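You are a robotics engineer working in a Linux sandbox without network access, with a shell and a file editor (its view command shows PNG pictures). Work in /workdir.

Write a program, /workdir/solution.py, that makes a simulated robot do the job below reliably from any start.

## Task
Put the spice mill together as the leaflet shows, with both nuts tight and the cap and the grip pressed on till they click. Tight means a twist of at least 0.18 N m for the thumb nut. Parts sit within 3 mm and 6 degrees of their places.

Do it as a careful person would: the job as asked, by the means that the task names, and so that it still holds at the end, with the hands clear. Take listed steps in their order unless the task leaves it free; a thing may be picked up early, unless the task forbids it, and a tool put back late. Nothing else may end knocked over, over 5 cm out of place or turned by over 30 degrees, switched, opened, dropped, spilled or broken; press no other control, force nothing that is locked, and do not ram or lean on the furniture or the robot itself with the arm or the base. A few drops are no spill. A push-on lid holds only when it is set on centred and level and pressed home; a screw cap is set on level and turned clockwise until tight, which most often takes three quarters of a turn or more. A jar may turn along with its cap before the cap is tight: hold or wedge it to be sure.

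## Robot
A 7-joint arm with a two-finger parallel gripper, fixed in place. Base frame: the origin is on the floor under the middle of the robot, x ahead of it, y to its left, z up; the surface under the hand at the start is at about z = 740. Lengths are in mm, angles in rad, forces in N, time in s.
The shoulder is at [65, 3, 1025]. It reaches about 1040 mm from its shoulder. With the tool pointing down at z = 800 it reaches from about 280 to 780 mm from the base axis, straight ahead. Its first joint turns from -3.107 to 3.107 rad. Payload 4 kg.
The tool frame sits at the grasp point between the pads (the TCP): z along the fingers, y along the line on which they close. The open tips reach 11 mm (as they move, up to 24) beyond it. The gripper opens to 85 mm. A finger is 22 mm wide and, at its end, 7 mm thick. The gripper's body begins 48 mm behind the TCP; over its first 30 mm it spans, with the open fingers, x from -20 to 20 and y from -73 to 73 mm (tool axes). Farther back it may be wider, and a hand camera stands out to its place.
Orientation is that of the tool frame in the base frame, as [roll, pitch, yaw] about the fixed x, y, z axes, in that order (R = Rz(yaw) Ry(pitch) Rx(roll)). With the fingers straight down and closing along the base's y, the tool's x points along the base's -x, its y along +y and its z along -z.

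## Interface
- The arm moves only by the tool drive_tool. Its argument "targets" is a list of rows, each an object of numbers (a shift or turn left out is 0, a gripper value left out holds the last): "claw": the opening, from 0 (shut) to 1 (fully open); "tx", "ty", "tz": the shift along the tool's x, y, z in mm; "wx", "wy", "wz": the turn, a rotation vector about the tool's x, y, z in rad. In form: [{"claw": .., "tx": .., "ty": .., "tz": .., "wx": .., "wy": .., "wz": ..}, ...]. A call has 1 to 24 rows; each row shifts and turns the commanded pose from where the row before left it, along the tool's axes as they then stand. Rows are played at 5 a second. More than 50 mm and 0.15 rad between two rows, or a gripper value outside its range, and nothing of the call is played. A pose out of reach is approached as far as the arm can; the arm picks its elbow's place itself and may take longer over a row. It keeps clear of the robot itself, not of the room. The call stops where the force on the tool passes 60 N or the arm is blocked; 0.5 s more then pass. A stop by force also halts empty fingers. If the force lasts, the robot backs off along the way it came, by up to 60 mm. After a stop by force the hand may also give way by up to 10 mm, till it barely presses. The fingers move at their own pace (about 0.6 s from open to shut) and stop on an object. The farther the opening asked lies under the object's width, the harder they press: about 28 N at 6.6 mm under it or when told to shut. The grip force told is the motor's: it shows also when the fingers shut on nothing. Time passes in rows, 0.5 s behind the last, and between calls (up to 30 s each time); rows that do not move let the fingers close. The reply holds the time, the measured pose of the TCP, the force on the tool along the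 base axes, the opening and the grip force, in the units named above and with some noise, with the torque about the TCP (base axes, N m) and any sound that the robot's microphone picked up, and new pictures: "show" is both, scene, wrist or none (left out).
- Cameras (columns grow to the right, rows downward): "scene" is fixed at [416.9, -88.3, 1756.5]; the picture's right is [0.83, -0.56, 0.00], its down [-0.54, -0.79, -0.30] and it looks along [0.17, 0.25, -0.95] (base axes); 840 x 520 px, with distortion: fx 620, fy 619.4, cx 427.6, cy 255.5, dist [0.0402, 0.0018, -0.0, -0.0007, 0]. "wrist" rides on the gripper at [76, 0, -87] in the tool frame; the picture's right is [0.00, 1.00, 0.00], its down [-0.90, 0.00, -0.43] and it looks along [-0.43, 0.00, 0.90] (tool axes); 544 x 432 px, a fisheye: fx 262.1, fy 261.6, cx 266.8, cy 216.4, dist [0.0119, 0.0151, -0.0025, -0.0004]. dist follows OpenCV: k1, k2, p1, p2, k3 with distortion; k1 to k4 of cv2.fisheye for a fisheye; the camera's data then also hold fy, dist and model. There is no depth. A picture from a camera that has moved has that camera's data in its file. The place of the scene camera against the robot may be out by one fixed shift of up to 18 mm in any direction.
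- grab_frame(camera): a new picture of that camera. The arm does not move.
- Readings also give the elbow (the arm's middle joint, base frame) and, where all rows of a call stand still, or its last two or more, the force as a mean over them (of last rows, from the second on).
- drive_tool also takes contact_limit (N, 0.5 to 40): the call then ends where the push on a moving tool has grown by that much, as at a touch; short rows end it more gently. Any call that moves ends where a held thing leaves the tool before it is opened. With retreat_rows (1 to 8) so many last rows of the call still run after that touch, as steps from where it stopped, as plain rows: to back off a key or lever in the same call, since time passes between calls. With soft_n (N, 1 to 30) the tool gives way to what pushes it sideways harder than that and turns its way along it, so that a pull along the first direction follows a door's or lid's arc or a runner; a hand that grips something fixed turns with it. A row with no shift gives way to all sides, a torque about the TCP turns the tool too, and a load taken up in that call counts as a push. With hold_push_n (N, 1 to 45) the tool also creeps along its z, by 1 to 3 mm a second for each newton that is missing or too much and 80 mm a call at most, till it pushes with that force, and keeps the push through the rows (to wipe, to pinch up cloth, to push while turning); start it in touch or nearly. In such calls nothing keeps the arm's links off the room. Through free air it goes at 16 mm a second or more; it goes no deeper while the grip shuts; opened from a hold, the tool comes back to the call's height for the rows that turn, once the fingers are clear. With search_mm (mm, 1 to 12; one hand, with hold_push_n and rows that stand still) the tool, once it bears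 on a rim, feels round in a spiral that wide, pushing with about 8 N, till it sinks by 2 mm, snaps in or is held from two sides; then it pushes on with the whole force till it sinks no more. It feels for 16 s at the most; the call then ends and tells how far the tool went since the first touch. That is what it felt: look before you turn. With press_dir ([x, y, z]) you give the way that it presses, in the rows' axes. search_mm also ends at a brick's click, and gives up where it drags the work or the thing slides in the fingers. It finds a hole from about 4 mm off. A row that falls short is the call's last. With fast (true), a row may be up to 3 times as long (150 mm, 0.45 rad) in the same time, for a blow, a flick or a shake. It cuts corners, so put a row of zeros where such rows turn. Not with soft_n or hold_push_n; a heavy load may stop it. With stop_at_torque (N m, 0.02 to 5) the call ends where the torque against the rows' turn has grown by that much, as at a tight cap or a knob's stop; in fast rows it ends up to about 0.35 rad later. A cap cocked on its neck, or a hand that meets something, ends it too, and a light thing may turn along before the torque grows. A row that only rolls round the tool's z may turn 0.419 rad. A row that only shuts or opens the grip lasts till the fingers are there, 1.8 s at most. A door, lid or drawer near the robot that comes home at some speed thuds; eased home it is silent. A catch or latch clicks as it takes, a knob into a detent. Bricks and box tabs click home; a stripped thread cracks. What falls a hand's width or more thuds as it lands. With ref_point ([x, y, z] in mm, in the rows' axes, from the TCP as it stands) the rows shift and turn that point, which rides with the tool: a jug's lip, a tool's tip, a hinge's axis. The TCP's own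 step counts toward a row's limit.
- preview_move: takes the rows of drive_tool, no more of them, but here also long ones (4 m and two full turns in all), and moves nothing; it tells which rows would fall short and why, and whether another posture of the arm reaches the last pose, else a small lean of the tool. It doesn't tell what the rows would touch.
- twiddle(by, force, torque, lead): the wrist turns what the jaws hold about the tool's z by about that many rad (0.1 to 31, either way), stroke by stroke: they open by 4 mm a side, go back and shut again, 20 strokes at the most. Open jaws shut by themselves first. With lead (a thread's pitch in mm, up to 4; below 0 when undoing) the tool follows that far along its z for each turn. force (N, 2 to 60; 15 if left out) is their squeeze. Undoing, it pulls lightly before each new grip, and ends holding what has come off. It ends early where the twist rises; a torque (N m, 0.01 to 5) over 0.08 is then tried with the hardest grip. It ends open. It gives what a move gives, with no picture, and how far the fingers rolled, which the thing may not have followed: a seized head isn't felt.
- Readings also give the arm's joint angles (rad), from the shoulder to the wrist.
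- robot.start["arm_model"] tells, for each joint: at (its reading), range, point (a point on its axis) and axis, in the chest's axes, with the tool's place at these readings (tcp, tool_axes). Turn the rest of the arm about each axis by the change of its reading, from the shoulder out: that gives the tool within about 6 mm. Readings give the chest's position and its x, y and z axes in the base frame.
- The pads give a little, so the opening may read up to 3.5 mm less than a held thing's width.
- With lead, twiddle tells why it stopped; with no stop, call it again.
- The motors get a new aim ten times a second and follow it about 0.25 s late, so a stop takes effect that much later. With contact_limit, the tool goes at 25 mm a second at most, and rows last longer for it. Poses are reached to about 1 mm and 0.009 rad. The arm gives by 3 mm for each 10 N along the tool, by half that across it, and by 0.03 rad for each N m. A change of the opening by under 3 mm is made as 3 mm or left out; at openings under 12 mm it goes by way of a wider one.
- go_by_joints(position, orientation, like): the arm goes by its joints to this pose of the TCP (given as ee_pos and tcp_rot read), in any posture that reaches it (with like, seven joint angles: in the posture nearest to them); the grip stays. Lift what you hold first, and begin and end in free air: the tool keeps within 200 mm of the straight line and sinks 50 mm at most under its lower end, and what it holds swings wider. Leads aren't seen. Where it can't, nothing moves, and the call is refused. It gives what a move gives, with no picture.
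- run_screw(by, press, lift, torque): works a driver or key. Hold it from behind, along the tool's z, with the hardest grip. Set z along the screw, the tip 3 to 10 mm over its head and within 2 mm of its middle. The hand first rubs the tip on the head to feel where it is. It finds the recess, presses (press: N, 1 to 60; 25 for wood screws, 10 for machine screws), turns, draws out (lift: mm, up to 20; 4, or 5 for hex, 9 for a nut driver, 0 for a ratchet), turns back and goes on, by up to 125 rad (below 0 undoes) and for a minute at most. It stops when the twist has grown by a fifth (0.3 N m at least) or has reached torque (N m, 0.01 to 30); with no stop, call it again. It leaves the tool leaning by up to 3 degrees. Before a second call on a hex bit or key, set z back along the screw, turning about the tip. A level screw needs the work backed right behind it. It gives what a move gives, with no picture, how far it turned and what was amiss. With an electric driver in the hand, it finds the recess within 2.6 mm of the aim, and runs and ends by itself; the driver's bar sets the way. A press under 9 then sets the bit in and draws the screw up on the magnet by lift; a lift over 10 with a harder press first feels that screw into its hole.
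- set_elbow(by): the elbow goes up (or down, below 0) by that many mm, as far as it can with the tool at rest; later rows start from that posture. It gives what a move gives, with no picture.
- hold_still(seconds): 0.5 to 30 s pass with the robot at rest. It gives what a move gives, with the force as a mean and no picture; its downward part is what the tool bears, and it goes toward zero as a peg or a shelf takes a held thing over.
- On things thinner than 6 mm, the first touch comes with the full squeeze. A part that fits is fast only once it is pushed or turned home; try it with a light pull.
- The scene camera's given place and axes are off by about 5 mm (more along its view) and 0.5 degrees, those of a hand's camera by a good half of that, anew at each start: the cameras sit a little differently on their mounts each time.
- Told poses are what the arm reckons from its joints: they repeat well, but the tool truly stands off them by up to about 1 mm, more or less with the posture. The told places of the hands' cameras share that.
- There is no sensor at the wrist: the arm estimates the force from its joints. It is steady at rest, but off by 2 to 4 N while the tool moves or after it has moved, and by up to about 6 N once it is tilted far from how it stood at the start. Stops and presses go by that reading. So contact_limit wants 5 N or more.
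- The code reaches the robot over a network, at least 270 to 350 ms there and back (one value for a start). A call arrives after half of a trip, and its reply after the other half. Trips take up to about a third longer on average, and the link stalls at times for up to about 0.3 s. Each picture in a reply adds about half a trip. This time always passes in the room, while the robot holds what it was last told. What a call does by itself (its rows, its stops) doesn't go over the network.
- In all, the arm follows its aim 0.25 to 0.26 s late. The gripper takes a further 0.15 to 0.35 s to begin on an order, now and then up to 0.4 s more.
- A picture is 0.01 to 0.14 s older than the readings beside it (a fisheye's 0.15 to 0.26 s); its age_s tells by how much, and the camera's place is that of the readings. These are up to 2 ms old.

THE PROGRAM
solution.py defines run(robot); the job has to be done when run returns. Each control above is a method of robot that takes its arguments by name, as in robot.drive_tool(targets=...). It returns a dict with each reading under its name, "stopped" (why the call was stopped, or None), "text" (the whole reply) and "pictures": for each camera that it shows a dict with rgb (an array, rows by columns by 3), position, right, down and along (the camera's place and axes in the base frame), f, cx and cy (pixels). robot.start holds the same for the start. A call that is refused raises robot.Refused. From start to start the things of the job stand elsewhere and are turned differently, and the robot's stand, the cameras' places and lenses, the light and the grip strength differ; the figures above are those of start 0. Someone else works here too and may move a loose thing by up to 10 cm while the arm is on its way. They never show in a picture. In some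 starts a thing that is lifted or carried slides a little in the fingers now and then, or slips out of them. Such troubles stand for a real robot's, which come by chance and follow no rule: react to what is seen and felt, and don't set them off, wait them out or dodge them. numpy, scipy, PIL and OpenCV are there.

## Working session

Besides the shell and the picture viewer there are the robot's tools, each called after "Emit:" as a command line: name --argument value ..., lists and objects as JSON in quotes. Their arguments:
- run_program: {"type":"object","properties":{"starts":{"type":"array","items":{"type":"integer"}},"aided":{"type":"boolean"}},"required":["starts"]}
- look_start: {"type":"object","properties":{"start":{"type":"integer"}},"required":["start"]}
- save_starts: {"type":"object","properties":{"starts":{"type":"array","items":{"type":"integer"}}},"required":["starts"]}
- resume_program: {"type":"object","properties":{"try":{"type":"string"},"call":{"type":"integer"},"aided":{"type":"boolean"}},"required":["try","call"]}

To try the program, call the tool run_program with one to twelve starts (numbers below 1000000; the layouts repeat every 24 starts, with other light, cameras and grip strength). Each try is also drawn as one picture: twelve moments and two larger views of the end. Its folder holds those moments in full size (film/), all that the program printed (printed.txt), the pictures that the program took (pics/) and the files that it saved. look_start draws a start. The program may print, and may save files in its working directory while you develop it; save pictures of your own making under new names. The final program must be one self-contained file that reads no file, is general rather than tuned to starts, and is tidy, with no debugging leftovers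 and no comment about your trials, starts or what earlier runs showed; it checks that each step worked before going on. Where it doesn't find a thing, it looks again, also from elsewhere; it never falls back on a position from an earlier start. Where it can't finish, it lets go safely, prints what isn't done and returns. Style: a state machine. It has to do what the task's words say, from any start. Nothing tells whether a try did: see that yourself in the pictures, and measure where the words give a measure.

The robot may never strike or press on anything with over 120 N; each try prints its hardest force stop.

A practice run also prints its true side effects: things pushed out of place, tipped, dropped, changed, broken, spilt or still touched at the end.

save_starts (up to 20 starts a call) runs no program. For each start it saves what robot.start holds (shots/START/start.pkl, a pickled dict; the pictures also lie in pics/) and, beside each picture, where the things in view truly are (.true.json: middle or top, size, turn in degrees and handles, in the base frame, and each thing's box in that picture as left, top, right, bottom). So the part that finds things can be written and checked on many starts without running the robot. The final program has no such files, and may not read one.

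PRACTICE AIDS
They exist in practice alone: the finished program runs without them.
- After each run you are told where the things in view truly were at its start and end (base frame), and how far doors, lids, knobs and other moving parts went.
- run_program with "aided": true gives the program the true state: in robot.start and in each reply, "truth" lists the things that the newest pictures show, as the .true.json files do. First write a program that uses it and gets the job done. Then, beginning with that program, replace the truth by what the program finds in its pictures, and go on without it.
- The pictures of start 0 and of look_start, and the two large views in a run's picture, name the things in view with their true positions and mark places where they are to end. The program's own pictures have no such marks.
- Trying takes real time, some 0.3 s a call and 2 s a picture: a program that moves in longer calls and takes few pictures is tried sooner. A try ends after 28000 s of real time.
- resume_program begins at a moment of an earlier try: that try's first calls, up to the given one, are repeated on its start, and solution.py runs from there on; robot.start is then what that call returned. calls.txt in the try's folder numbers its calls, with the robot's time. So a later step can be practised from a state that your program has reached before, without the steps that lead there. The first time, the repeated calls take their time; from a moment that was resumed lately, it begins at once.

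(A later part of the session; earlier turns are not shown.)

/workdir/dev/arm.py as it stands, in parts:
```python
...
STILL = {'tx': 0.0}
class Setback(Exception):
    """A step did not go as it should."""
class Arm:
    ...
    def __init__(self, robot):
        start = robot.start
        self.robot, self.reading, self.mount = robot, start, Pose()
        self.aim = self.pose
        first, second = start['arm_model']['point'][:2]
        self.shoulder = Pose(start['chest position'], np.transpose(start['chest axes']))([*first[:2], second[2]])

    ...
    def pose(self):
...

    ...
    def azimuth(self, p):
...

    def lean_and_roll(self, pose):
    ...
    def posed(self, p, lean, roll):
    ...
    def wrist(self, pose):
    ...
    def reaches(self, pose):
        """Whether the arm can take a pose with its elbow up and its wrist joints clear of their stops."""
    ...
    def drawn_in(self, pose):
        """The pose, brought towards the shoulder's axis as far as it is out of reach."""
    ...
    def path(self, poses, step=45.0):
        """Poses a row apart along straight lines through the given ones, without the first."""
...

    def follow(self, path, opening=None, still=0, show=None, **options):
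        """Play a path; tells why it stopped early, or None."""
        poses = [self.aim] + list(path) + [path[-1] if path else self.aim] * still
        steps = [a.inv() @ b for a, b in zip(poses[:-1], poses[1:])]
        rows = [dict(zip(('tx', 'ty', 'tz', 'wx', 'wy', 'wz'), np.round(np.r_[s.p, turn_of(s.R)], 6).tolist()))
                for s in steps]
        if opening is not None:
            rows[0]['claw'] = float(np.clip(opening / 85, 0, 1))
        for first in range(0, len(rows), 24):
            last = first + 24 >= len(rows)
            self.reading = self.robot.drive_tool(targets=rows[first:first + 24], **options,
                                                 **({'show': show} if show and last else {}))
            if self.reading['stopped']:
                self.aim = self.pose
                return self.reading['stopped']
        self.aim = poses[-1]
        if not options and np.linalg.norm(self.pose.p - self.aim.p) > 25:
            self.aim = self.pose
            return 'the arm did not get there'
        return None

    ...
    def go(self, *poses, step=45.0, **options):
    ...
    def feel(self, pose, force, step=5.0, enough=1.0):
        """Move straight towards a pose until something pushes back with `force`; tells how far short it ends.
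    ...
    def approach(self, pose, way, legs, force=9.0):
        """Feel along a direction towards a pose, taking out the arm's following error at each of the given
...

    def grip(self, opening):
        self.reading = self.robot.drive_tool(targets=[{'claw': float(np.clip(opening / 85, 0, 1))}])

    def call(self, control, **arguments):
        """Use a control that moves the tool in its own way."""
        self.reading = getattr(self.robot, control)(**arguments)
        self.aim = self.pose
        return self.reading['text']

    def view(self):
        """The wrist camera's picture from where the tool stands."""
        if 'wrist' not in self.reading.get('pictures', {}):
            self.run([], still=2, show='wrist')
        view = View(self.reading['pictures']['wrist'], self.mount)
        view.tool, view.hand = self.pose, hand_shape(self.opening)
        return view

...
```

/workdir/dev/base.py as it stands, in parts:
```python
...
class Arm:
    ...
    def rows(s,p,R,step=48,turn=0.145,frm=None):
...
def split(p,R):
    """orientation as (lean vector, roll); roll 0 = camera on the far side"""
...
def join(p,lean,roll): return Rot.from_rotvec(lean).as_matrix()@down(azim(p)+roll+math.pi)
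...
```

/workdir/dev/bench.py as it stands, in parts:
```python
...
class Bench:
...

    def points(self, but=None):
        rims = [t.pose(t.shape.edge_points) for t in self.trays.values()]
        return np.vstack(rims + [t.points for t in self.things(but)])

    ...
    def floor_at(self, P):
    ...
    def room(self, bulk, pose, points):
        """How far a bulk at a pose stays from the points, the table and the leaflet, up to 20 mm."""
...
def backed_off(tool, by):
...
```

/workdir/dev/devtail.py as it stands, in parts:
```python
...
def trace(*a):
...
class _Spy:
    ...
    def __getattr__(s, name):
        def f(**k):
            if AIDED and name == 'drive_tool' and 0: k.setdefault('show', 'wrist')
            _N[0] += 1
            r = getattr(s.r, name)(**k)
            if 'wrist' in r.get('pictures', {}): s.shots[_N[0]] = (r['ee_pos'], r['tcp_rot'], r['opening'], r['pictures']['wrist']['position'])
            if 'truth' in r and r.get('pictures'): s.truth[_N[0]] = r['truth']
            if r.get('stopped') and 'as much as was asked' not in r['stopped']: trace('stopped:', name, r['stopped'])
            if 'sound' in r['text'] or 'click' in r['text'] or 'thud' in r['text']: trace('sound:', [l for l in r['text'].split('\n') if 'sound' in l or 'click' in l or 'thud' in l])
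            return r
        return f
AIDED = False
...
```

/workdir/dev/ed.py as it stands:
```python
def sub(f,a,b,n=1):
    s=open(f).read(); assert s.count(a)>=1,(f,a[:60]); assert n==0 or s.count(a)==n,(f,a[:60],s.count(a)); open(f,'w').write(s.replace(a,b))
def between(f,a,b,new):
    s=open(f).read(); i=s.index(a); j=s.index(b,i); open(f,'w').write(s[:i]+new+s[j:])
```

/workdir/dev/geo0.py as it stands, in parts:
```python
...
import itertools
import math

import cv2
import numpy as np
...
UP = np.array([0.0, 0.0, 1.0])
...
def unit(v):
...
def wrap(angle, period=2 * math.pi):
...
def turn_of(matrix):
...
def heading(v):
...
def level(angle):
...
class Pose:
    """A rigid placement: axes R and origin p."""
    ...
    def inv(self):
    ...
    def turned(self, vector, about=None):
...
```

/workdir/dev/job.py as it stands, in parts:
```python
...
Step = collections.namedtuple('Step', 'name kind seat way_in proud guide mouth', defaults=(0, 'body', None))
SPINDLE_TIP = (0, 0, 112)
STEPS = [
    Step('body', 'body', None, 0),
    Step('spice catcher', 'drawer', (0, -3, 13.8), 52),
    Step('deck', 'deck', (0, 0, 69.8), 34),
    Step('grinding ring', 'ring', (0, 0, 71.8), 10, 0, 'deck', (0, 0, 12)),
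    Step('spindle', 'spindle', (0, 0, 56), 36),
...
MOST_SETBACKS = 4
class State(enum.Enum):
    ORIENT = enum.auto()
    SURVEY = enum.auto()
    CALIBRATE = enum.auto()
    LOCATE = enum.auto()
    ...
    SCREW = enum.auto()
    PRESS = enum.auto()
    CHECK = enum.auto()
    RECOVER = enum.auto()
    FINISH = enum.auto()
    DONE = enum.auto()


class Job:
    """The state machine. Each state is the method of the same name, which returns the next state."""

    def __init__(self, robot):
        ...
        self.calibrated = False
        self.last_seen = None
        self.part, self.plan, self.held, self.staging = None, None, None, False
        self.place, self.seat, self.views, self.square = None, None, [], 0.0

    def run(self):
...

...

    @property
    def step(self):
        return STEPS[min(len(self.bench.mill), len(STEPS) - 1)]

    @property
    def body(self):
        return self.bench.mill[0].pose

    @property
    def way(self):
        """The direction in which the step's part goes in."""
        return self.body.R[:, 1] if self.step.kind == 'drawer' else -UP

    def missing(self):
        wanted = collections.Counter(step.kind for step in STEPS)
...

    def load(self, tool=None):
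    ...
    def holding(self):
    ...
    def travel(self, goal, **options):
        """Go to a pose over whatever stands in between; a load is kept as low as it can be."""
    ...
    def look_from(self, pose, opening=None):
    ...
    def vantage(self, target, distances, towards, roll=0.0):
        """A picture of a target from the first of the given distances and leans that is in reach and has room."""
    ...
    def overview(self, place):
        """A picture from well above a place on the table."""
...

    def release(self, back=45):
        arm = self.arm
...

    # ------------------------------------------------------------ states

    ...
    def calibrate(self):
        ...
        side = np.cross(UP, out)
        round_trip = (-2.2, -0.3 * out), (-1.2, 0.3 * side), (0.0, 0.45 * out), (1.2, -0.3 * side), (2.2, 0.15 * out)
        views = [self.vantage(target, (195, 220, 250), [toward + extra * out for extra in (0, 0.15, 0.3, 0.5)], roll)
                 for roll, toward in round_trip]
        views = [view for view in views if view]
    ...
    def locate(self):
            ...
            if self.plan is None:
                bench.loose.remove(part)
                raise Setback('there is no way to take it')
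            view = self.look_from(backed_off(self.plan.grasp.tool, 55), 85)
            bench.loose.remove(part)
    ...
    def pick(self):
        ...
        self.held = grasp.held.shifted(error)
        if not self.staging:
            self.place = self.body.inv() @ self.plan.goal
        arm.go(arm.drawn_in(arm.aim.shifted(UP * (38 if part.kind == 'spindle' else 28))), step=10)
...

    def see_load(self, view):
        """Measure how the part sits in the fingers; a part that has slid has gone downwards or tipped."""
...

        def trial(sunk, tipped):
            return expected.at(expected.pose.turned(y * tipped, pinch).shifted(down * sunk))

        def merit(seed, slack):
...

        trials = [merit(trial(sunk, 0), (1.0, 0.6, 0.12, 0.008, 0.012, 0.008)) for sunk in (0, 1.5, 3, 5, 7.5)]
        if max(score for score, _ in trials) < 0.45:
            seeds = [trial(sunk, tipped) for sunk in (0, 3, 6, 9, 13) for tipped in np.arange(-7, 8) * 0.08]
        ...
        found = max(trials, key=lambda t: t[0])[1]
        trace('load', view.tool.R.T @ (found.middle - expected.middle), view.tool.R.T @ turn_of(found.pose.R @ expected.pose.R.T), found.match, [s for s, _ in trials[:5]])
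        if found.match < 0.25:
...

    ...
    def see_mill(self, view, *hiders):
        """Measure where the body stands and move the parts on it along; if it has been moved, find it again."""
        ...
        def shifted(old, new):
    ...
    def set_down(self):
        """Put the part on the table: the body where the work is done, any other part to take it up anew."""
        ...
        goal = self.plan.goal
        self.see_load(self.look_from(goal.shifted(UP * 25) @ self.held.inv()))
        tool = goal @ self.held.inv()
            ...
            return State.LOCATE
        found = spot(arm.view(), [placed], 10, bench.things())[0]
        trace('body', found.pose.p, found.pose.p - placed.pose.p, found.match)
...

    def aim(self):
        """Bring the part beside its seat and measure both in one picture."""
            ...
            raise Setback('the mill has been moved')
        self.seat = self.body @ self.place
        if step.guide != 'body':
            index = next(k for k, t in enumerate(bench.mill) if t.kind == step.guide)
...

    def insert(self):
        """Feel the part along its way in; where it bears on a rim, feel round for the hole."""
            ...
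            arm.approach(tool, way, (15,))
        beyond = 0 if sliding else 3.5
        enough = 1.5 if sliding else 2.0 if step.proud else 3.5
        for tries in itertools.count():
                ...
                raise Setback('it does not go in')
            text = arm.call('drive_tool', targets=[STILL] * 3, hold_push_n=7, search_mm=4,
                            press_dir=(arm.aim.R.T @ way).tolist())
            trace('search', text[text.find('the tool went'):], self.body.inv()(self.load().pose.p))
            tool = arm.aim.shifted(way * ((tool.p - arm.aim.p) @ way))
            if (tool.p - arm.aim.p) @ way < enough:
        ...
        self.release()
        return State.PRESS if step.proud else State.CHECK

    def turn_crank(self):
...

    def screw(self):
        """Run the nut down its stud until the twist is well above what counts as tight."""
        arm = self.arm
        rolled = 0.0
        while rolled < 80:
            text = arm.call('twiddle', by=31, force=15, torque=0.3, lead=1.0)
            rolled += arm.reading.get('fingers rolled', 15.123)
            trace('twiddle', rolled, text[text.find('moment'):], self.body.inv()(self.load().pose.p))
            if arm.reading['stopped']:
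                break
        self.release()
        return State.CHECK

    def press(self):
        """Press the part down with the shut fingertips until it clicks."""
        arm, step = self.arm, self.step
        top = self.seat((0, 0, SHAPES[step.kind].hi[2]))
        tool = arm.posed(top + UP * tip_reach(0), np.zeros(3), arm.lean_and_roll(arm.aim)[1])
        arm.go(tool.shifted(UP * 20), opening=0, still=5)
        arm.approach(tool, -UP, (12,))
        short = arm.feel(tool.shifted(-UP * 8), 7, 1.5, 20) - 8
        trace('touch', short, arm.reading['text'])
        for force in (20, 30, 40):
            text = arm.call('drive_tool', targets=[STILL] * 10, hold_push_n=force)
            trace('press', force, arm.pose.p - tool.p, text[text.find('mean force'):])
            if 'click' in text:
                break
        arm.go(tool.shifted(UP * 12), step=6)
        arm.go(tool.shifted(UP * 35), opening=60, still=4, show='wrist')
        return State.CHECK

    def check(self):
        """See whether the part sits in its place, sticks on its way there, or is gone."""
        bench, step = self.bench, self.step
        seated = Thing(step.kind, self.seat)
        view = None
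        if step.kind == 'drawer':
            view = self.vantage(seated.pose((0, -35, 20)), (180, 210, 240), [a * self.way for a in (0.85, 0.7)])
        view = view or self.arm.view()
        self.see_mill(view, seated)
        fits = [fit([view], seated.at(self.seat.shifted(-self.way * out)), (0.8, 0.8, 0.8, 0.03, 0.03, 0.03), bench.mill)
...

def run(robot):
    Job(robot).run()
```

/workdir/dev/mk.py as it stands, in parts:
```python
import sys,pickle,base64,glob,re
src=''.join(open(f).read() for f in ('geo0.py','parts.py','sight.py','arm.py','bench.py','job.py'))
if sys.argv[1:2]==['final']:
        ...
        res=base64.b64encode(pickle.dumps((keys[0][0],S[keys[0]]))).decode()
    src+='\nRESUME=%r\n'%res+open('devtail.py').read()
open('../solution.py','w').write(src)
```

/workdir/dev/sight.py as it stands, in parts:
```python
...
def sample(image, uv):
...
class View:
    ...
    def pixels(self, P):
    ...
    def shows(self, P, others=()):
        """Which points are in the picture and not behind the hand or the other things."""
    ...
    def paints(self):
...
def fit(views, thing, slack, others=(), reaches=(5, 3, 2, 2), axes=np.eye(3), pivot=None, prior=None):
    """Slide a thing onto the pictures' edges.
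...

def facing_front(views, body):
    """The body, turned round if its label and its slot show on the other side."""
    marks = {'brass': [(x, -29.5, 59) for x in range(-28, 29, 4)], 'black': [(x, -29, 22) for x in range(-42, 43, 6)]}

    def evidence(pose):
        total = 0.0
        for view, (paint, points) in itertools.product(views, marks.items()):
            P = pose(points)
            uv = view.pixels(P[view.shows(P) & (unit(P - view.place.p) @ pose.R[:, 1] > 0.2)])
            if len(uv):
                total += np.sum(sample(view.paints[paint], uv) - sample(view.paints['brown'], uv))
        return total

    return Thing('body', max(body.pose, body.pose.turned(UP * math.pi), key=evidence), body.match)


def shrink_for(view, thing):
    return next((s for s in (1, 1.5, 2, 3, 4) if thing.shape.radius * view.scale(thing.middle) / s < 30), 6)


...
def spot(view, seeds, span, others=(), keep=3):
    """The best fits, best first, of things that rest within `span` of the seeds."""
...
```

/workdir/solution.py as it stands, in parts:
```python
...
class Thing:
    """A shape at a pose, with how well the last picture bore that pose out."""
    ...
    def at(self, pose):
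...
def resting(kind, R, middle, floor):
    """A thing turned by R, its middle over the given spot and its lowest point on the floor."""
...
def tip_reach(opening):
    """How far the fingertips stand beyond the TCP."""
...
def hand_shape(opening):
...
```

```bash
cd /workdir/dev && python - <<'E'
from ed import *
# ---- arm
sub('arm.py',"""        self.robot, self.reading, self.mount = robot, start, Pose()
""","""        self.robot, self.reading, self.mount = robot, start, Pose()
        self.heard = collections.Counter()
""")
sub('arm.py',"""            self.reading = self.robot.drive_tool(targets=rows[first:first + 24], **options,
                                                 **({'show': show} if show and last else {}))
""","""            self.send('drive_tool', targets=rows[first:first + 24], **options, **({'show': show} if show and last else {}))
""")
sub('arm.py',"""        if not options and np.linalg.norm(self.pose.p - self.aim.p) > 25:""","""        trace('lag', self.pose.p - self.aim.p, turn_of(self.pose.R @ self.aim.R.T), self.reading['ft_force'], np.linalg.norm(self.wrist(self.aim))) if not options and np.linalg.norm(self.pose.p - self.aim.p) > 4 else None
        if not options and np.linalg.norm(self.pose.p - self.aim.p) > 45:""")
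sub('arm.py',"""    def follow(self, path""","""    def send(self, control, **arguments):
        self.reading = getattr(self.robot, control)(**arguments)
        self.heard.update(re.findall('[a-z]+', str(self.reading.get('heard'))))

    def follow(self, path""")
between('arm.py',"    def grip(self","    def view(self",'''    def grip(self, opening):
        self.send('drive_tool', targets=[{'claw': float(np.clip(opening / 85, 0, 1))}])

    def call(self, control, **arguments):
        """Use a control that moves the tool in its own way."""
        self.send(control, **arguments)
        self.aim = self.pose

''')
sub('geo0.py',"import math\n","import math\nimport re\n")
# ---- sight
between('sight.py','def facing_front','def shrink_for','''def facing_front(views, body):
    """The body, turned round if its brass label shows on the other side or is missing on this one."""
    def evidence(pose):
        P, total = pose([(x, -29.5, z) for x in range(-28, 29, 4) for z in (58, 61)]), 0.0
        for view in views:
            seen = view.shows(P) & (unit(P - view.place.p) @ pose.R[:, 1] > 0.2)
            if seen.any():
                total += np.sum(sample(view.paints['brass'], view.pixels(P[seen])) - 0.4)
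        return total

    return Thing('body', max(body.pose, body.pose.turned(UP * math.pi), key=evidence), body.match)


''')
# ---- bench
sub('bench.py',"""    def points(self, but=None):""","""    def forget(self, thing):
        self.loose = [t for t in self.loose if t is not thing]

    def points(self, but=None):""")
# ---- job
sub('job.py',"""        round_trip = (-2.2, -0.3 * out), (-1.2, 0.3 * side), (0.0, 0.45 * out), (1.2, -0.3 * side), (2.2, 0.15 * out)
""","""        inward = body.pose.R[:, 1] * math.copysign(1, body.pose.R[:, 1] @ out)
        round_trip = [(-2.2, -0.3 * out), (-1.2, 0.3 * side), (0.0, 0.45 * out), (1.2, -0.3 * side), (2.2, 0.15 * out),
                      (np.clip(wrap(heading(-inward) - heading(out)), -2.1, 2.1), 0.25 * inward)]
""")
sub('job.py',"for roll, toward in round_trip]","for roll, toward in sorted(round_trip, key=lambda stop: stop[0])]")
sub('job.py',"""    PRESS = enum.auto()
""","""    PRESS = enum.auto()
    PINCH = enum.auto()
""")
sub('job.py',"""    FINISH = enum.auto()
""","""    GIVE_UP = enum.auto()
    FINISH = enum.auto()
""")
sub('job.py',"""        self.last_seen = None
""","""        self.last_seen, self.origin = None, None
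""")
between('job.py',"    def release(self","    # ------------------------------------------------------------ states",'''    def release(self):
        """Let go of the part and draw the hand back for a picture."""
        arm = self.arm
        self.part, self.held = self.load(), None
        self.bench.loose.insert(0, self.part)
        arm.grip(self.plan.opening)
        arm.go(backed_off(arm.aim, 45), step=15, still=2, show='wrist')

    def depth_in_mill(self, part):
        """How far a part has to be drawn back along its way in to be clear of the mill."""
        if self.place is None:
            return 0.0
        off = part.pose.p - (self.body @ self.place).p
        return max(off @ self.way + self.step.way_in + 8, 0.0) * (np.linalg.norm(np.cross(off, self.way)) < 15)

    def withdraw(self):
        arm, depth = self.arm, self.depth_in_mill(self.load())
        if depth:
            arm.follow(arm.path([arm.aim, arm.aim.shifted(-self.way * depth)], 5))

    def put_back(self):
        """Change the plan to laying the part where it came from."""
        self.plan, self.staging = self.plan._replace(goal=self.origin), True
        return State.SET_DOWN

''')
sub('job.py',"""        bench.loose.remove(part)
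        arm.grip(0)
""","""        bench.forget(part)
        arm.grip(0)
""")
between('job.py',"        if not self.staging:\n            self.place =","    def see_load",'''        if self.depth_in_mill(part):
            if part.kind == 'nut':
                return State.SCREW
            self.withdraw()
        else:
            self.origin = part.pose
            arm.go(arm.drawn_in(arm.aim.shifted(UP * self.lift)), step=10)
        if self.staging:
            return State.SET_DOWN
        self.place = self.body.inv() @ self.plan.goal
        return State.AIM

''')
sub('job.py',"""    def missing(self):""","""    @property
    def lift(self):
        \"\"\"How high the step's part is raised off the table; the spindle stands in a socket.\"\"\"
        return 38 if self.step.kind == 'spindle' else 28

    @property
    def clicks(self):
        \"\"\"How many of the two push-on parts are home, by the sounds.\"\"\"
        return self.arm.heard['snap'] - self.arm.heard['pop']

    def missing(self):""")
sub('job.py',"""        def trial(sunk, tipped):
            return expected.at(expected.pose.turned(y * tipped, pinch).shifted(down * sunk))
""","""        def trial(sunk, tipped, aside=0.0):
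            return expected.at(expected.pose.turned(y * tipped, pinch).shifted(axes @ (aside, 0, sunk)))
""")
sub('job.py',"""        trials = [merit(trial(sunk, 0), (1.0, 0.6, 0.12, 0.008, 0.012, 0.008)) for sunk in (0, 1.5, 3, 5, 7.5)]
""","""        seeds = [trial(sunk, 0) for sunk in (0, 1.5, 3, 5, 7.5)] + [trial(0, 0, aside) for aside in (-1.6, 1.6)]
        trials = [merit(seed, (1.0, 0.6, 0.12, 0.008, 0.012, 0.008)) for seed in seeds]
""")
sub('job.py',"for s, _ in trials[:5]])","for s, _ in trials[:7]])")
between('job.py',"        self.see_load(self.look_from(goal.shifted(UP * 25)","        found = spot(arm.view(), [placed]",'''        self.see_load(self.look_from(goal.shifted(UP * self.lift) @ self.held.inv()))
        tool = goal @ self.held.inv()
        arm.go(tool.shifted(UP * 12), step=10, still=1)
        short = arm.feel(tool.shifted(-UP * 6), 8 if kind != 'body' else 12, 1.2, enough=8)
        trace('down', short, arm.reading['ft_force'])
        self.release()
        placed = self.part
        placed.pose = resting(kind, goal.R, placed.middle, bench.floor_at(placed.middle)).pose
        if kind != 'body':
            return State.LOCATE
        bench.forget(placed)
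''')
sub('job.py',"""        self.seat = self.body @ self.place
        if step.guide""","""        if step.kind == 'nut' and (self.held.tilt < math.pi - 0.06 or np.linalg.norm(self.held.p[:2]) > 2.5):
            self.setbacks[step] += 0.5
            return self.put_back()
        self.seat = self.body @ self.place
        if step.guide""")
sub('job.py',"""        beyond = 0 if sliding else 3.5
""","""        beyond = {'drawer': 0.0, 'grip': 1.0}.get(step.kind, 3.5)
""")
sub('job.py',"""            text = arm.call('drive_tool', targets=[STILL] * 3, hold_push_n=7, search_mm=4,
                            press_dir=(arm.aim.R.T @ way).tolist())
            trace('search', text[text.find('the tool went'):], self.body.inv()(self.load().pose.p))
""","""            arm.call('drive_tool', targets=[STILL] * 3, hold_push_n=7, search_mm=4, press_dir=(arm.aim.R.T @ way).tolist())
            trace('search', arm.reading['text'][arm.reading['text'].find('the tool went'):], self.body.inv()(self.load().pose.p))
""")
sub('job.py',"""        return State.PRESS if step.proud else State.CHECK
""","""        return FASTENING.get(step.kind, State.CHECK)
""")
sub('job.py',"""

class Job:""","""

FASTENING = {'cap': State.PRESS, 'grip': State.PINCH}


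class Job:""")
between('job.py',"    def screw(self)","\n\ndef run(robot)",'''    def screw(self):
        """Run the nut down its stud until the twist is well above what counts as tight."""
        arm, self.tight = self.arm, False
        for _ in range(6):
            arm.call('twiddle', by=31, force=15, torque=0.3, lead=1.0)
            trace('twiddle', arm.reading['text'][arm.reading['text'].find('fingers rolled'):], self.body.inv()(self.load().pose.p))
            if arm.reading['stopped']:
                self.tight = 'torque' in arm.reading['stopped']
                break
        self.release()
        return State.CHECK

    def press(self):
        """Press the cap down with the shut fingertips until it clicks."""
        arm = self.arm
        cap = next(t for t in self.bench.mill + [Thing('cap', self.seat)] if t.kind == 'cap')
        top = self.body((0, 0, CAP_TOP)) * UP + cap.pose.p * (1, 1, 0)
        tool = arm.posed(top + UP * tip_reach(0), np.zeros(3), arm.lean_and_roll(arm.aim)[1])
        self.travel(tool.shifted(UP * 40))
        arm.go(tool.shifted(UP * 20), opening=0, still=5)
        if not arm.approach(tool, -UP, (12,)):
            raise Setback('something is in the way of the fingers')
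        short = arm.feel(tool.shifted(-UP * 4), 7, 1.5, 20) - 4
        trace('touch', short, arm.reading['ft_force'], arm.heard)
        for force in (20, 30, 40):
            if self.clicks < (2 if cap in self.bench.mill else 1):
                arm.call('drive_tool', targets=[STILL] * 10, hold_push_n=force)
                trace('press', force, arm.pose.p - tool.p, arm.reading['mean force'] if 'mean force' in arm.reading else list(arm.reading), arm.heard)
        arm.go(arm.aim.shifted(UP * 25), step=6, still=2)
        arm.aim = arm.pose
        arm.go(tool.shifted(UP * 35), opening=60, still=4, show='wrist')
        return State.FINISH if cap in self.bench.mill else State.CHECK

    def pinch(self):
        """Squeeze the grip onto the crank from the side, since a push from above would lever the cap off."""
        arm, bench, opening = self.arm, self.bench, 70
        middle, points = self.seat((0, 0, 11.5)), bench.points()
        headings_ = [level(arm.azimuth(middle) + side * a) for a in (0.8, 1.0, 0.6, 1.2, 0.4) for side in (1, -1)]
        tools = [Pose(middle - 10 * z, np.array([np.cross(y, z), y, z]).T) for z in headings_ for y in (UP, -UP)]
        tools = [tool for tool in tools if abs(arm.lean_and_roll(tool)[1]) < math.pi / 2
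                 and all(arm.reaches(p) and bench.room(hand_shape(opening), p, points) > 5
                         for p in (tool, backed_off(tool, 35), backed_off(tool, 70)))]
        if not tools:
            raise Setback('there is no room to pinch it')
        tool = tools[0]
        self.travel(backed_off(tool, 70), opening=opening, still=2, show='wrist')
        trace('side', arm.lean_and_roll(tool), arm.reading['joint angles'], arm.reading['elbow'], turn_of(arm.pose.R @ tool.R.T))
        if not arm.approach(tool, tool.R[:, 2], (35, 8, 0)):
            raise Setback('something is in the way of the fingers')
        before = arm.heard['snap']
        for squeezed in (52, 0):
            arm.grip(squeezed)
        arm.run([], still=3, show='both')
        trace('pinched', arm.reading['opening'], arm.reading['grip_force'], arm.reading['ft_force'], arm.pose.p - tool.p, arm.heard)
        self.tight = self.tight or arm.heard['snap'] > before
        arm.grip(opening)
        arm.go(backed_off(tool, 45), step=12, still=2, show='wrist')
        return State.CHECK

    def check(self):
        """See whether the part sits in its place, sticks on its way there, or is gone."""
        bench, step = self.bench, self.step
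        seated = Thing(step.kind, self.seat)
        view = None
        if step.kind == 'drawer':
            view = self.vantage(seated.pose((0, -35, 20)), (180, 210, 240), [a * self.way for a in (0.85, 0.7)])
        view = view or self.arm.view()
        bench.forget(self.part)
        before = self.body
        self.see_mill(view, seated)
        if np.linalg.norm(self.body.p - before.p) > 3:
            self.seat = self.body @ before.inv() @ self.seat
        fits = [fit([view], seated.at(self.seat.shifted(-self.way * out)), (0.8, 0.8, 0.8, 0.03, 0.03, 0.03), bench.mill)
                for out in np.arange(0, step.way_in + 4, 3)]
        found = max(fits, key=lambda t: t.match + 0.05 * (t is fits[0]))
        trace('check', self.body.inv()(found.pose.p), math.degrees(found.pose.tilt), math.degrees(found.pose.yaw - self.body.yaw), found.match, [t.match for t in fits[:6]])
        if found.match < 0.3:
            self.last_seen = self.seat.p
            raise Setback('it is not on the mill')
        out = (self.seat.p - found.pose.p) @ self.way
        fast = {'nut': self.tight, 'grip': self.tight, 'cap': self.clicks > 0}.get(step.kind, True)
        if not fast or out > (4 if step.kind == 'arm' else 3) or found.pose.tilt > 0.11:
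            self.part = found
            bench.loose.insert(0, found)
            raise Setback('it is not home')
        bench.mill.append(found)
        self.place, self.tight = None, False
        if len(bench.mill) < len(STEPS):
            return State.LOCATE
        return State.FINISH if self.clicks > 1 else State.PRESS

    def recover(self):
        """Draw back from whatever went wrong and choose where to go on."""
        arm, bench, step = self.arm, self.bench, self.step
        arm.follow([], still=2, show='both')
        if self.holding():
            self.withdraw()
        else:
            if self.held is not None:
                self.last_seen, self.held = arm.pose.p, None
            if self.plan and arm.opening < self.plan.opening:
                arm.grip(self.plan.opening)
            arm.follow(arm.path([arm.aim, arm.drawn_in(backed_off(arm.aim, 40))], 10), still=1)
            arm.aim = arm.pose
        if self.setbacks[step] > MOST_SETBACKS:
            return State.GIVE_UP
        if self.holding():
            if self.staging:
                return State.SET_DOWN
            return self.put_back() if self.setbacks[step] % 2 == 0 and step.kind != 'spindle' else State.AIM
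        if len(bench.mill) == len(STEPS):
            return State.PRESS if self.failed is State.PRESS else State.FINISH
        if self.failed in (State.INSERT, State.SCREW, State.PRESS, State.PINCH):
            return State.CHECK
        if self.failed is State.CHECK and self.part in bench.loose:
            return FASTENING.get(step.kind, State.PICK)
        return State.ORIENT if len(bench.trays) < 2 else State.LOCATE if self.calibrated else State.SURVEY

    def give_up(self):
        """Put down what is held, and tell what is not done."""
        arm = self.arm
        try:
            if self.holding():
                self.put_back()
                self.set_down()
        except (Setback, self.robot.Refused):
            if self.holding():
                arm.follow(arm.path([arm.aim, arm.aim.shifted(-UP * 250)], 11), contact_limit=8)
            arm.grip(self.plan.opening)
        arm.follow(arm.path([arm.aim, arm.drawn_in(arm.aim.shifted(UP * 60))]))
        print('Not done:', ', '.join(step.name for step in STEPS[len(self.bench.mill):]) or 'spindle cap')
        return State.DONE

    def finish(self):
        """Take the hand well clear and look the mill over."""
        view = self.overview(self.body.p)
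        return State.DONE
''')
sub('job.py',"self.place, self.seat, self.views, self.square = None, None, [], 0.0","self.place, self.seat, self.views, self.square = None, None, [], 0.0\n        self.tight = False")
sub('job.py',"SPINDLE_TIP = (0, 0, 112)\n","SPINDLE_TIP = (0, 0, 112)\nCAP_TOP = 182.7\n")
sub('job.py',"bench.loose.remove(part)","bench.forget(part)",0)
sub('devtail.py',"""            if 'sound' in r['text'] or 'click' in r['text'] or 'thud' in r['text']: trace('sound:', [l for l in r['text'].split('\\n') if 'sound' in l or 'click' in l or 'thud' in l])
""","""            if 'heard' in r['text']: trace('heard:', repr(r.get('heard')))
            with open('calls.log', 'a') as g: g.write('[%d] %s %s %s -> %s\\n' % (_N[0], name, {a: b for a, b in k.items() if a != 'targets'}, len(k.get('targets', ())), r['text'].replace('\\n', ' | ')))
""")
E
grep -n "Counter" devtail.py | head -3; python mk.py && python -c "import ast;ast.parse(open('../solution.py').read())"
```

```text
18:    if isinstance(o, collections.Counter): return ('C', [(_enc(k), v) for k, v in o.items()])
29:    if t == 'C': return collections.Counter({_dec(k): v for k, v in e[1]})
```

```bash
cd /workdir/dev && python - <<'E'
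from ed import *
between('job.py',"    @property\n    def clicks","    def missing(self)",'''    @property
    def clicked(self):
        """Whether the step's part has snapped on; the cap pops when it comes off again."""
        heard = self.arm.heard
        return heard['snap'] > (0 if self.step.kind == 'grip' else heard['pop'])

''')
sub('job.py',"if self.clicks < (2 if cap in self.bench.mill else 1):","if not self.clicked:")
sub('job.py',"        before = arm.heard['snap']\n","")
sub('job.py',"        self.tight = self.tight or arm.heard['snap'] > before\n","")
sub('job.py',"{'nut': self.tight, 'grip': self.tight, 'cap': self.clicks > 0}","{'nut': self.tight, 'cap': self.clicked, 'grip': self.clicked}")
sub('job.py',"""        self.place, self.tight = None, False
        if len(bench.mill) < len(STEPS):
            return State.LOCATE
        return State.FINISH if self.clicks > 1 else State.PRESS
""","""        cap_is_off = step.kind == 'grip' and self.arm.heard['pop']
        self.place, self.tight, self.arm.heard = None, False, collections.Counter()
        return State.PRESS if cap_is_off else State.LOCATE if len(bench.mill) < len(STEPS) else State.FINISH
""")
sub('job.py',"self.setbacks[step] % 2 == 0","int(self.setbacks[step]) % 2 == 0")
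E
python mk.py
```

```text
(no output)
```

Emit:
run_program --starts '[1,5,7,9,2,4,6,8]'

```text
start 1: the program ran to its end; ended at 999 s after 234 calls; force stops 0; side effects: none; picture: runs/015_start1/film.png
truly, at the start (base frame, mm): spice mill body middle [455.0, 483.0, 792.0], turned 177.0 degrees; spice catcher middle [256.0, 728.0, 762.0], turned -42.0 degrees; mill deck middle [350.0, 773.0, 756.0], turned -42.0 degrees; grinding ring middle [274.0, 598.0, 755.0], turned -42.0 degrees; grinding spindle middle [338.0, 654.0, 805.0], turned -42.0 degrees; brass hopper middle [740.0, 380.0, 767.0], turned -43.0 degrees; hopper cover middle [635.0, 354.0, 750.0], turned -43.0 degrees; red collar middle [694.0, 300.0, 750.0], turned -43.0 degrees; crank arm middle [583.0, 286.0, 756.0], turned 101.0 degrees; thumb nut middle [169.0, 691.0, 752.0], turned -42.0 degrees; thumb nut middle [216.0, 650.0, 752.0], turned -42.0 degrees; spindle cap middle [738.0, 259.0, 753.0], turned -43.0 degrees; crank grip middle [700.0, 222.0, 759.0], turned -8.0 degrees
truly, at the end (base frame, mm): spice mill body middle [371.0, 396.0, 792.0], turned -38.0 degrees; spice catcher middle [364.0, 387.0, 771.0], turned -38.0 degrees; mill deck middle [371.0, 397.0, 821.0], turned -39.0 degrees; grinding ring middle [372.0, 397.0, 822.0], turned -57.0 degrees; brass hopper middle [372.0, 396.0, 854.0], turned -38.0 degrees; hopper cover middle [372.0, 397.0, 881.0], turned 31.0 degrees; red collar middle [373.0, 396.0, 892.0], turned 45.0 degrees; crank arm middle [403.0, 375.0, 905.0], turned -36.0 degrees; thumb nut middle [424.0, 354.0, 843.0], turned -120.0 degrees; thumb nut middle [317.0, 439.0, 843.0], turned -91.0 degrees; spindle cap middle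 [373.0, 396.0, 915.0], turned 9.0 degrees; crank grip middle [435.0, 352.0, 919.0], turned -21.0 degrees; blue mill tray middle [678.0, 312.0, 746.0], turned -43.0 degrees; teal mill tray middle [289.0, 705.0, 749.0], turned -42.0 degrees

start 5: the program ran to its end; ended at 1408 s after 423 calls; force stops 0; side effects: none; picture: runs/015_start5/film.png
truly, at the start (base frame, mm): spice mill body middle [612.0, -139.0, 792.0], turned -153.0 degrees; spice catcher middle [661.0, 185.0, 762.0], turned -95.0 degrees; mill deck middle [753.0, 138.0, 756.0], turned -95.0 degrees; grinding ring middle [567.0, 93.0, 755.0], turned -95.0 degrees; grinding spindle middle [651.0, 76.0, 805.0], turned -95.0 degrees; brass hopper middle [744.0, -370.0, 767.0], turned -90.0 degrees; hopper cover middle [654.0, -310.0, 750.0], turned -90.0 degrees; red collar middle [654.0, -390.0, 750.0], turned -90.0 degrees; crank arm middle [562.0, -329.0, 756.0], turned -90.0 degrees; thumb nut middle [579.0, 232.0, 752.0], turned -95.0 degrees; thumb nut middle [574.0, 170.0, 752.0], turned -95.0 degrees; spindle cap middle [654.0, -450.0, 753.0], turned -90.0 degrees; crank grip middle [623.0, -456.0, 758.0], turned 54.0 degrees
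truly, at the end (base frame, mm): spice mill body middle [544.0, -110.0, 792.0], turned -103.0 degrees; spice catcher middle [531.0, -108.0, 771.0], turned -103.0 degrees; mill deck middle [545.0, -111.0, 821.0], turned -103.0 degrees; grinding ring middle [545.0, -111.0, 822.0], turned -139.0 degrees; grinding spindle middle [544.0, -111.0, 856.0], turned -101.0 degrees; brass hopper middle [545.0, -111.0, 854.0], turned -103.0 degrees; hopper cover middle [654.0, -310.0, 750.0], turned -90.0 degrees; red collar middle [654.0, -390.0, 750.0], turned -90.0 degrees; crank arm middle [562.0, -329.0, 756.0], turned -90.0 degrees; thumb nut middle [642.0, -185.0, 752.0], turned 136.0 degrees; spindle cap middle [654.0, -450.0, 753.0], turned -90.0 degrees; crank grip middle [623.0, -456.0, 758.0], turned 55.0 degrees; blue mill tray middle [652.0, -370.0, 746.0], turned -90.0 degrees; spice mill leaflet middle [928.0, -125.0, 873.0], turned -90.0 degrees; teal mill tray middle [662.0, 145.0, 749.0], turned -95.0 degrees
second thumb nut: it is not on the mill
second thumb nut: the fingers did not close on it
second thumb nut: the fingers did not close on it
second thumb nut: it does not stay in one place
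second thumb nut: the fingers did not close on it
Not done: second thumb nut, hopper cover, red collar, crank arm, spindle cap, crank grip

start 7: the program ran to its end; ended at 1229 s after 279 calls; force stops 0; side effects: none; picture: runs/015_start7/film.png
truly, at the start (base frame, mm): spice mill body middle [684.0, -18.0, 792.0], turned 164.0 degrees; spice catcher middle [668.0, 259.0, 762.0], turned -92.0 degrees; mill deck middle [762.0, 215.0, 756.0], turned -92.0 degrees; grinding ring middle [578.0, 162.0, 755.0], turned -92.0 degrees; grinding spindle middle [662.0, 149.0, 805.0], turned -92.0 degrees; brass hopper middle [744.0, -270.0, 767.0], turned -90.0 degrees; hopper cover middle [654.0, -210.0, 750.0], turned -90.0 degrees; red collar middle [654.0, -290.0, 750.0], turned -90.0 degrees; crank arm middle [572.0, -277.0, 756.0], turned -73.0 degrees; thumb nut middle [584.0, 302.0, 752.0], turned -92.0 degrees; thumb nut middle [581.0, 240.0, 752.0], turned -92.0 degrees; spindle cap middle [654.0, -350.0, 753.0], turned -90.0 degrees; crank grip middle [483.0, -322.0, 753.0], turned 141.0 degrees; blue mill tray middle [652.0, -270.0, 746.0], turned -90.0 degrees; tea towel middle [442.0, -599.0, 764.0], its own corners [[556.0, -615.0, 741.0], [463.0, -570.0, 741.0], [324.0, -645.0, 741.0], [390.0, -558.0, 741.0]], 19% lying open
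truly, at the end (base frame, mm): spice mill body middle [564.0, -21.0, 792.0], turned -93.0 degrees; spice catcher middle [551.0, -21.0, 771.0], turned -93.0 degrees; mill deck middle [564.0, -21.0, 821.0], turned -93.0 degrees; brass hopper middle [563.0, -21.0, 854.0], turned -93.0 degrees; hopper cover middle [563.0, -21.0, 881.0], turned -58.0 degrees; red collar middle [564.0, -21.0, 891.0], turned -70.0 degrees; crank arm middle [561.0, -59.0, 903.0], turned -93.0 degrees; thumb nut middle [560.0, -89.0, 843.0], turned -145.0 degrees; thumb nut middle [567.0, 46.0, 843.0], turned -150.0 degrees; spindle cap middle [563.0, -22.0, 917.0], turned 83.0 degrees; crank grip middle [559.0, -99.0, 914.0], turned 15.0 degrees; teal mill tray middle [670.0, 218.0, 749.0], turned -92.0 degrees
crank grip: it is not on the mill
crank grip: it is not where it was, looking for it
crank grip: it is not where it was, looking for it
crank grip: it is not where it was, looking for it
crank grip: it is not where it was, looking for it
crank grip: it is not where it was, looking for it
crank grip: it is nowhere in sight
Not done: crank grip

start 9: the program ran to its end; ended at 11790 s after 2755 calls; force stops 0; side effects: none; picture: runs/015_start9/film.png
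truly, at the start (base frame, mm): spice mill body middle [574.0, -469.0, 792.0], turned -150.0 degrees; spice catcher middle [770.0, -245.0, 762.0], turned -135.0 degrees; mill deck middle [810.0, -341.0, 756.0], turned -135.0 degrees; grinding ring middle [639.0, -255.0, 755.0], turned -135.0 degrees; grinding spindle middle [692.0, -322.0, 805.0], turned -135.0 degrees; brass hopper middle [441.0, -682.0, 767.0], turned -135.0 degrees; hopper cover middle [420.0, -576.0, 750.0], turned -135.0 degrees; red collar middle [363.0, -632.0, 750.0], turned -135.0 degrees; crank arm middle [322.0, -560.0, 756.0], turned -146.0 degrees; thumb nut middle [737.0, -156.0, 752.0], turned -135.0 degrees; thumb nut middle [694.0, -200.0, 752.0], turned -135.0 degrees; spindle cap middle [321.0, -675.0, 753.0], turned -135.0 degrees; crank grip middle [255.0, -516.0, 753.0], turned -10.0 degrees
truly, at the end (base frame, mm): spice mill body middle [444.0, -319.0, 792.0], turned -129.0 degrees; spice catcher middle [434.0, -311.0, 771.0], turned -130.0 degrees; mill deck middle [445.0, -319.0, 821.0], turned -129.0 degrees; grinding ring middle [445.0, -320.0, 822.0], turned -142.0 degrees; grinding spindle middle [444.0, -319.0, 856.0], turned -129.0 degrees; brass hopper middle [446.0, -527.0, 775.0], turned -170.0 degrees; hopper cover middle [420.0, -572.0, 750.0], turned -141.0 degrees; red collar middle [363.0, -632.0, 750.0], turned -135.0 degrees; crank arm middle [321.0, -559.0, 756.0], turned -143.0 degrees; thumb nut middle [737.0, -156.0, 752.0], turned -135.0 degrees; thumb nut middle [694.0, -200.0, 752.0], turned -135.0 degrees; spindle cap middle [321.0, -675.0, 753.0], turned -135.0 degrees; crank grip middle [255.0, -516.0, 753.0], turned -10.0 degrees; blue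 mill tray middle [376.0, -617.0, 746.0], turned -135.0 degrees; spice mill leaflet middle [747.0, -634.0, 873.0], turned -135.0 degrees; teal mill tray middle [745.0, -276.0, 749.0], turned -135.0 degrees
t
hopper: it is not where it was, looking for it
hopper: it is not where it was, looking for it
hopper: it is not where it was, looking for it
hopper: it is not where it was, looking for it
hopper: it is not where it was, looking for it
hopper: it is not where it was, looking for it
hopper: it is not where it was, looking for it
hopper: it is not where it was, looking for it
hopper: it is not where it was, looking for it
hopper: it is not where it was, looking for it
hopper: it is not where it was, looking for it
hopper: it is not where it was, looking for it
hopper: it is not where it was, looking for it
hopper: it is not where it was, looking for it
hopper: it is not where it was, looking for it
hopper: it is not where it was, looking for it
hopper: it is not where it was, looking for it
hopper: it is not where it was, looking for it
hopper: it is not where it was, looking for it
hopper: it is not where it was, looking for it
hopper: it is not where it was, looking for it
hopper: it is not where it was, looking for it
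hopper: it is not where it was, looking for it
hopper: it is not where it was, looking for it
hopper: it is not where it was, looking for it
hopper: it is not where it was, looking for it
hopper: it is not where it was, looking for it
hopper: it is not where it was, looking for it
hopper: it is not where it was, looking for it
hopper: it is not where it was, looking for it
hopper: it is not where it was, looking for it
hopper: it is not where it was, looking for it
hopper: it is not where it was, looking for it
hopper: it is not where it was, looking for it
hopper: it is not where it was, looking for it
hopper: it is not where it was, looking for it
hopper: it is not where it was, looking for it
hopper: it is not where it was, looking for it
hopper: it is not where it was, looking for it
hopper: it is not where it was, looking for it
hopper: it is not where it was, looking for it
hopper: it is not where it was, looking for it
hopper: it is not where it was, looking for it
hopper: it is not where it was, looking for it
hopper: it is not where it was, looking for it
hopper: it is not where it was, looking for it
hopper: it is not where it was, looking for it
hopper: it is not where it was, looking for it
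hopper: it is not where it was, looking for it
hopper: it is not where it was, looking for it
hopper: the arm did not get there
Not done: hopper, first thumb nut, second thumb nut, hopper cover, red collar, crank arm, spindle cap, crank grip

start 2: the program ran to its end; ended at 1320 s after 305 calls; force stops 0; side effects: none; picture: runs/015_start2/film.png
truly, at the start (base frame, mm): spice mill body middle [663.0, 36.0, 792.0], turned -91.0 degrees; spice catcher middle [655.0, 320.0, 762.0], turned -93.0 degrees; mill deck middle [750.0, 275.0, 756.0], turned -93.0 degrees; grinding ring middle [565.0, 223.0, 755.0], turned -93.0 degrees; grinding spindle middle [650.0, 210.0, 805.0], turned -93.0 degrees; brass hopper middle [744.0, -220.0, 767.0], turned -90.0 degrees; hopper cover middle [654.0, -160.0, 750.0], turned -90.0 degrees; red collar middle [654.0, -240.0, 750.0], turned -90.0 degrees; crank arm middle [493.0, -295.0, 751.0], turned -96.0 degrees; thumb nut middle [571.0, 363.0, 752.0], turned -93.0 degrees; thumb nut middle [569.0, 301.0, 752.0], turned -93.0 degrees; spindle cap middle [654.0, -300.0, 753.0], turned -90.0 degrees; crank grip middle [575.0, -192.0, 759.0], turned 73.0 degrees; teal mill tray middle [658.0, 279.0, 749.0], turned -93.0 degrees
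truly, at the end (base frame, mm): spice mill body middle [558.0, 31.0, 792.0], turned -86.0 degrees; spice catcher middle [546.0, 30.0, 771.0], turned -86.0 degrees; mill deck middle [559.0, 31.0, 821.0], turned -86.0 degrees; grinding ring middle [559.0, 31.0, 822.0], turned -131.0 degrees; brass hopper middle [558.0, 30.0, 854.0], turned -86.0 degrees; hopper cover middle [558.0, 30.0, 881.0], turned -38.0 degrees; red collar middle [558.0, 30.0, 891.0], turned -65.0 degrees; crank arm middle [562.0, -8.0, 905.0], turned -85.0 degrees; thumb nut middle [562.0, -37.0, 843.0], turned 176.0 degrees; thumb nut middle [553.0, 99.0, 843.0], turned -143.0 degrees; spindle cap middle [558.0, 29.0, 915.0], turned 17.0 degrees; crank grip middle [566.0, -46.0, 919.0], turned 89.0 degrees; teal mill tray middle [658.0, 279.0, 749.0], turned -93.0 degrees
grinding ring: the fingers did not close on it
crank grip: it is not on the mill
crank grip: it is nowhere in sight
crank grip: it is nowhere in sight
crank grip: it is nowhere in sight
crank grip: it is nowhere in sight
Not done: crank grip

start 4: the program ran to its end; ended at 1244 s after 279 calls; force stops 0; side effects: none; picture: runs/015_start4/film.png
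truly, at the start (base frame, mm): spice mill body middle [602.0, -21.0, 792.0], turned -74.0 degrees; spice catcher middle [665.0, 297.0, 762.0], turned -96.0 degrees; mill deck middle [756.0, 247.0, 756.0], turned -96.0 degrees; grinding ring middle [569.0, 206.0, 755.0], turned -96.0 degrees; grinding spindle middle [653.0, 188.0, 805.0], turned -96.0 degrees; brass hopper middle [760.0, -278.0, 767.0], turned -86.0 degrees; hopper cover middle [666.0, -225.0, 750.0], turned -86.0 degrees; red collar middle [672.0, -305.0, 750.0], turned -86.0 degrees; crank arm middle [495.0, -369.0, 751.0], turned 91.0 degrees; thumb nut middle [584.0, 345.0, 752.0], turned -96.0 degrees; thumb nut middle [577.0, 284.0, 752.0], turned -96.0 degrees; spindle cap middle [676.0, -365.0, 753.0], turned -86.0 degrees; crank grip middle [590.0, -376.0, 758.0], turned 101.0 degrees; teal mill tray middle [665.0, 257.0, 749.0], turned -96.0 degrees
truly, at the end (base frame, mm): spice mill body middle [555.0, -16.0, 792.0], turned -91.0 degrees; spice catcher middle [543.0, -15.0, 771.0], turned -91.0 degrees; mill deck middle [555.0, -16.0, 821.0], turned -91.0 degrees; grinding ring middle [554.0, -16.0, 822.0], turned -95.0 degrees; brass hopper middle [555.0, -16.0, 854.0], turned -92.0 degrees; hopper cover middle [555.0, -16.0, 881.0], turned -48.0 degrees; crank arm middle [554.0, -54.0, 903.0], turned -90.0 degrees; thumb nut middle [556.0, 52.0, 843.0], turned -166.0 degrees; thumb nut middle [553.0, -84.0, 843.0], turned -143.0 degrees; spindle cap middle [555.0, -16.0, 917.0], turned -55.0 degrees; crank grip middle [554.0, -93.0, 914.0], turned -86.0 degrees; blue mill tray middle [668.0, -285.0, 746.0], turned -86.0 degrees; tea towel middle [442.0, -599.0, 764.0], its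 own corners [[556.0, -615.0, 741.0], [462.0, -570.0, 741.0], [323.0, -645.0, 741.0], [390.0, -558.0, 741.0]], 19% lying open
crank grip: it is not on the mill
crank grip: it is not where it was, looking for it
crank grip: it is nowhere in sight
crank grip: it is not where it was, looking for it
crank grip: it is not where it was, looking for it
crank grip: it is nowhere in sight
Not done: crank grip

start 6: the program ran to its end; ended at 1002 s after 232 calls; force stops 0; side effects: none; picture: runs/015_start6/film.png
truly, at the start (base frame, mm): spice mill body middle [644.0, -65.0, 792.0], turned 2.0 degrees; spice catcher middle [659.0, 296.0, 762.0], turned -95.0 degrees; mill deck middle [752.0, 248.0, 756.0], turned -95.0 degrees; grinding ring middle [565.0, 204.0, 755.0], turned -95.0 degrees; grinding spindle middle [649.0, 187.0, 805.0], turned -95.0 degrees; brass hopper middle [744.0, -270.0, 767.0], turned -90.0 degrees; hopper cover middle [654.0, -210.0, 750.0], turned -90.0 degrees; red collar middle [654.0, -290.0, 750.0], turned -90.0 degrees; crank arm middle [524.0, -431.0, 751.0], turned -139.0 degrees; thumb nut middle [577.0, 343.0, 752.0], turned -95.0 degrees; thumb nut middle [572.0, 281.0, 752.0], turned -95.0 degrees; spindle cap middle [654.0, -350.0, 753.0], turned -90.0 degrees; crank grip middle [614.0, -419.0, 753.0], turned -65.0 degrees; teal mill tray middle [660.0, 256.0, 749.0], turned -95.0 degrees
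truly, at the end (base frame, mm): spice mill body middle [556.0, -5.0, 792.0], turned -91.0 degrees; spice catcher middle [544.0, -5.0, 771.0], turned -91.0 degrees; mill deck middle [557.0, -5.0, 821.0], turned -91.0 degrees; grinding ring middle [557.0, -5.0, 822.0], turned -126.0 degrees; brass hopper middle [557.0, -5.0, 854.0], turned -91.0 degrees; hopper cover middle [557.0, -5.0, 881.0], turned -68.0 degrees; red collar middle [557.0, -6.0, 891.0], turned -68.0 degrees; crank arm middle [557.0, -43.0, 905.0], turned -89.0 degrees; thumb nut middle [555.0, -73.0, 843.0], turned 177.0 degrees; thumb nut middle [557.0, 63.0, 843.0], turned -147.0 degrees; spindle cap middle [557.0, -6.0, 915.0], turned -37.0 degrees; crank grip middle [558.0, -82.0, 920.0], turned -101.0 degrees; blue mill tray middle [652.0, -270.0, 746.0], turned -90.0 degrees; teal mill tray middle [660.0, 256.0, 749.0], turned -95.0 degrees

start 8: the program ran to its end; ended at 1302 s after 298 calls; force stops 0; side effects: none; picture: runs/015_start8/film.png
truly, at the start (base frame, mm): spice mill body middle [607.0, 89.0, 792.0], turned 9.0 degrees; spice catcher middle [669.0, 387.0, 762.0], turned -94.0 degrees; mill deck middle [763.0, 341.0, 756.0], turned -94.0 degrees; grinding ring middle [577.0, 293.0, 755.0], turned -94.0 degrees; grinding spindle middle [661.0, 278.0, 805.0], turned -94.0 degrees; brass hopper middle [762.0, -166.0, 767.0], turned -86.0 degrees; hopper cover middle [668.0, -112.0, 750.0], turned -86.0 degrees; red collar middle [673.0, -192.0, 750.0], turned -86.0 degrees; crank arm middle [591.0, -157.0, 756.0], turned -56.0 degrees; thumb nut middle [587.0, 433.0, 752.0], turned -94.0 degrees; thumb nut middle [582.0, 371.0, 752.0], turned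 -94.0 degrees; spindle cap middle [677.0, -252.0, 753.0], turned -86.0 degrees; crank grip middle [485.0, -98.0, 753.0], turned 114.0 degrees; teal mill tray middle [671.0, 347.0, 749.0], turned -94.0 degrees
truly, at the end (base frame, mm): spice mill body middle [559.0, 89.0, 792.0], turned -80.0 degrees; spice catcher middle [546.0, 85.0, 771.0], turned -79.0 degrees; mill deck middle [559.0, 88.0, 821.0], turned -80.0 degrees; grinding ring middle [560.0, 88.0, 822.0], turned 114.0 degrees; brass hopper middle [559.0, 88.0, 854.0], turned -80.0 degrees; hopper cover middle [559.0, 88.0, 881.0], turned -42.0 degrees; red collar middle [559.0, 88.0, 891.0], turned -59.0 degrees; crank arm middle [567.0, 50.0, 903.0], turned -80.0 degrees; thumb nut middle [570.0, 22.0, 843.0], turned -179.0 degrees; thumb nut middle [547.0, 155.0, 843.0], turned -141.0 degrees; spindle cap middle [560.0, 86.0, 917.0], turned -11.0 degrees; crank grip middle [573.0, 10.0, 913.0], turned 7.0 degrees; teal mill tray middle [671.0, 347.0, 749.0], turned -94.0 degrees
crank grip: it is not on the mill
crank grip: it is nowhere in sight
crank grip: it is nowhere in sight
crank grip: it is nowhere in sight
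crank grip: it is nowhere in sight
Not done: crank grip
```

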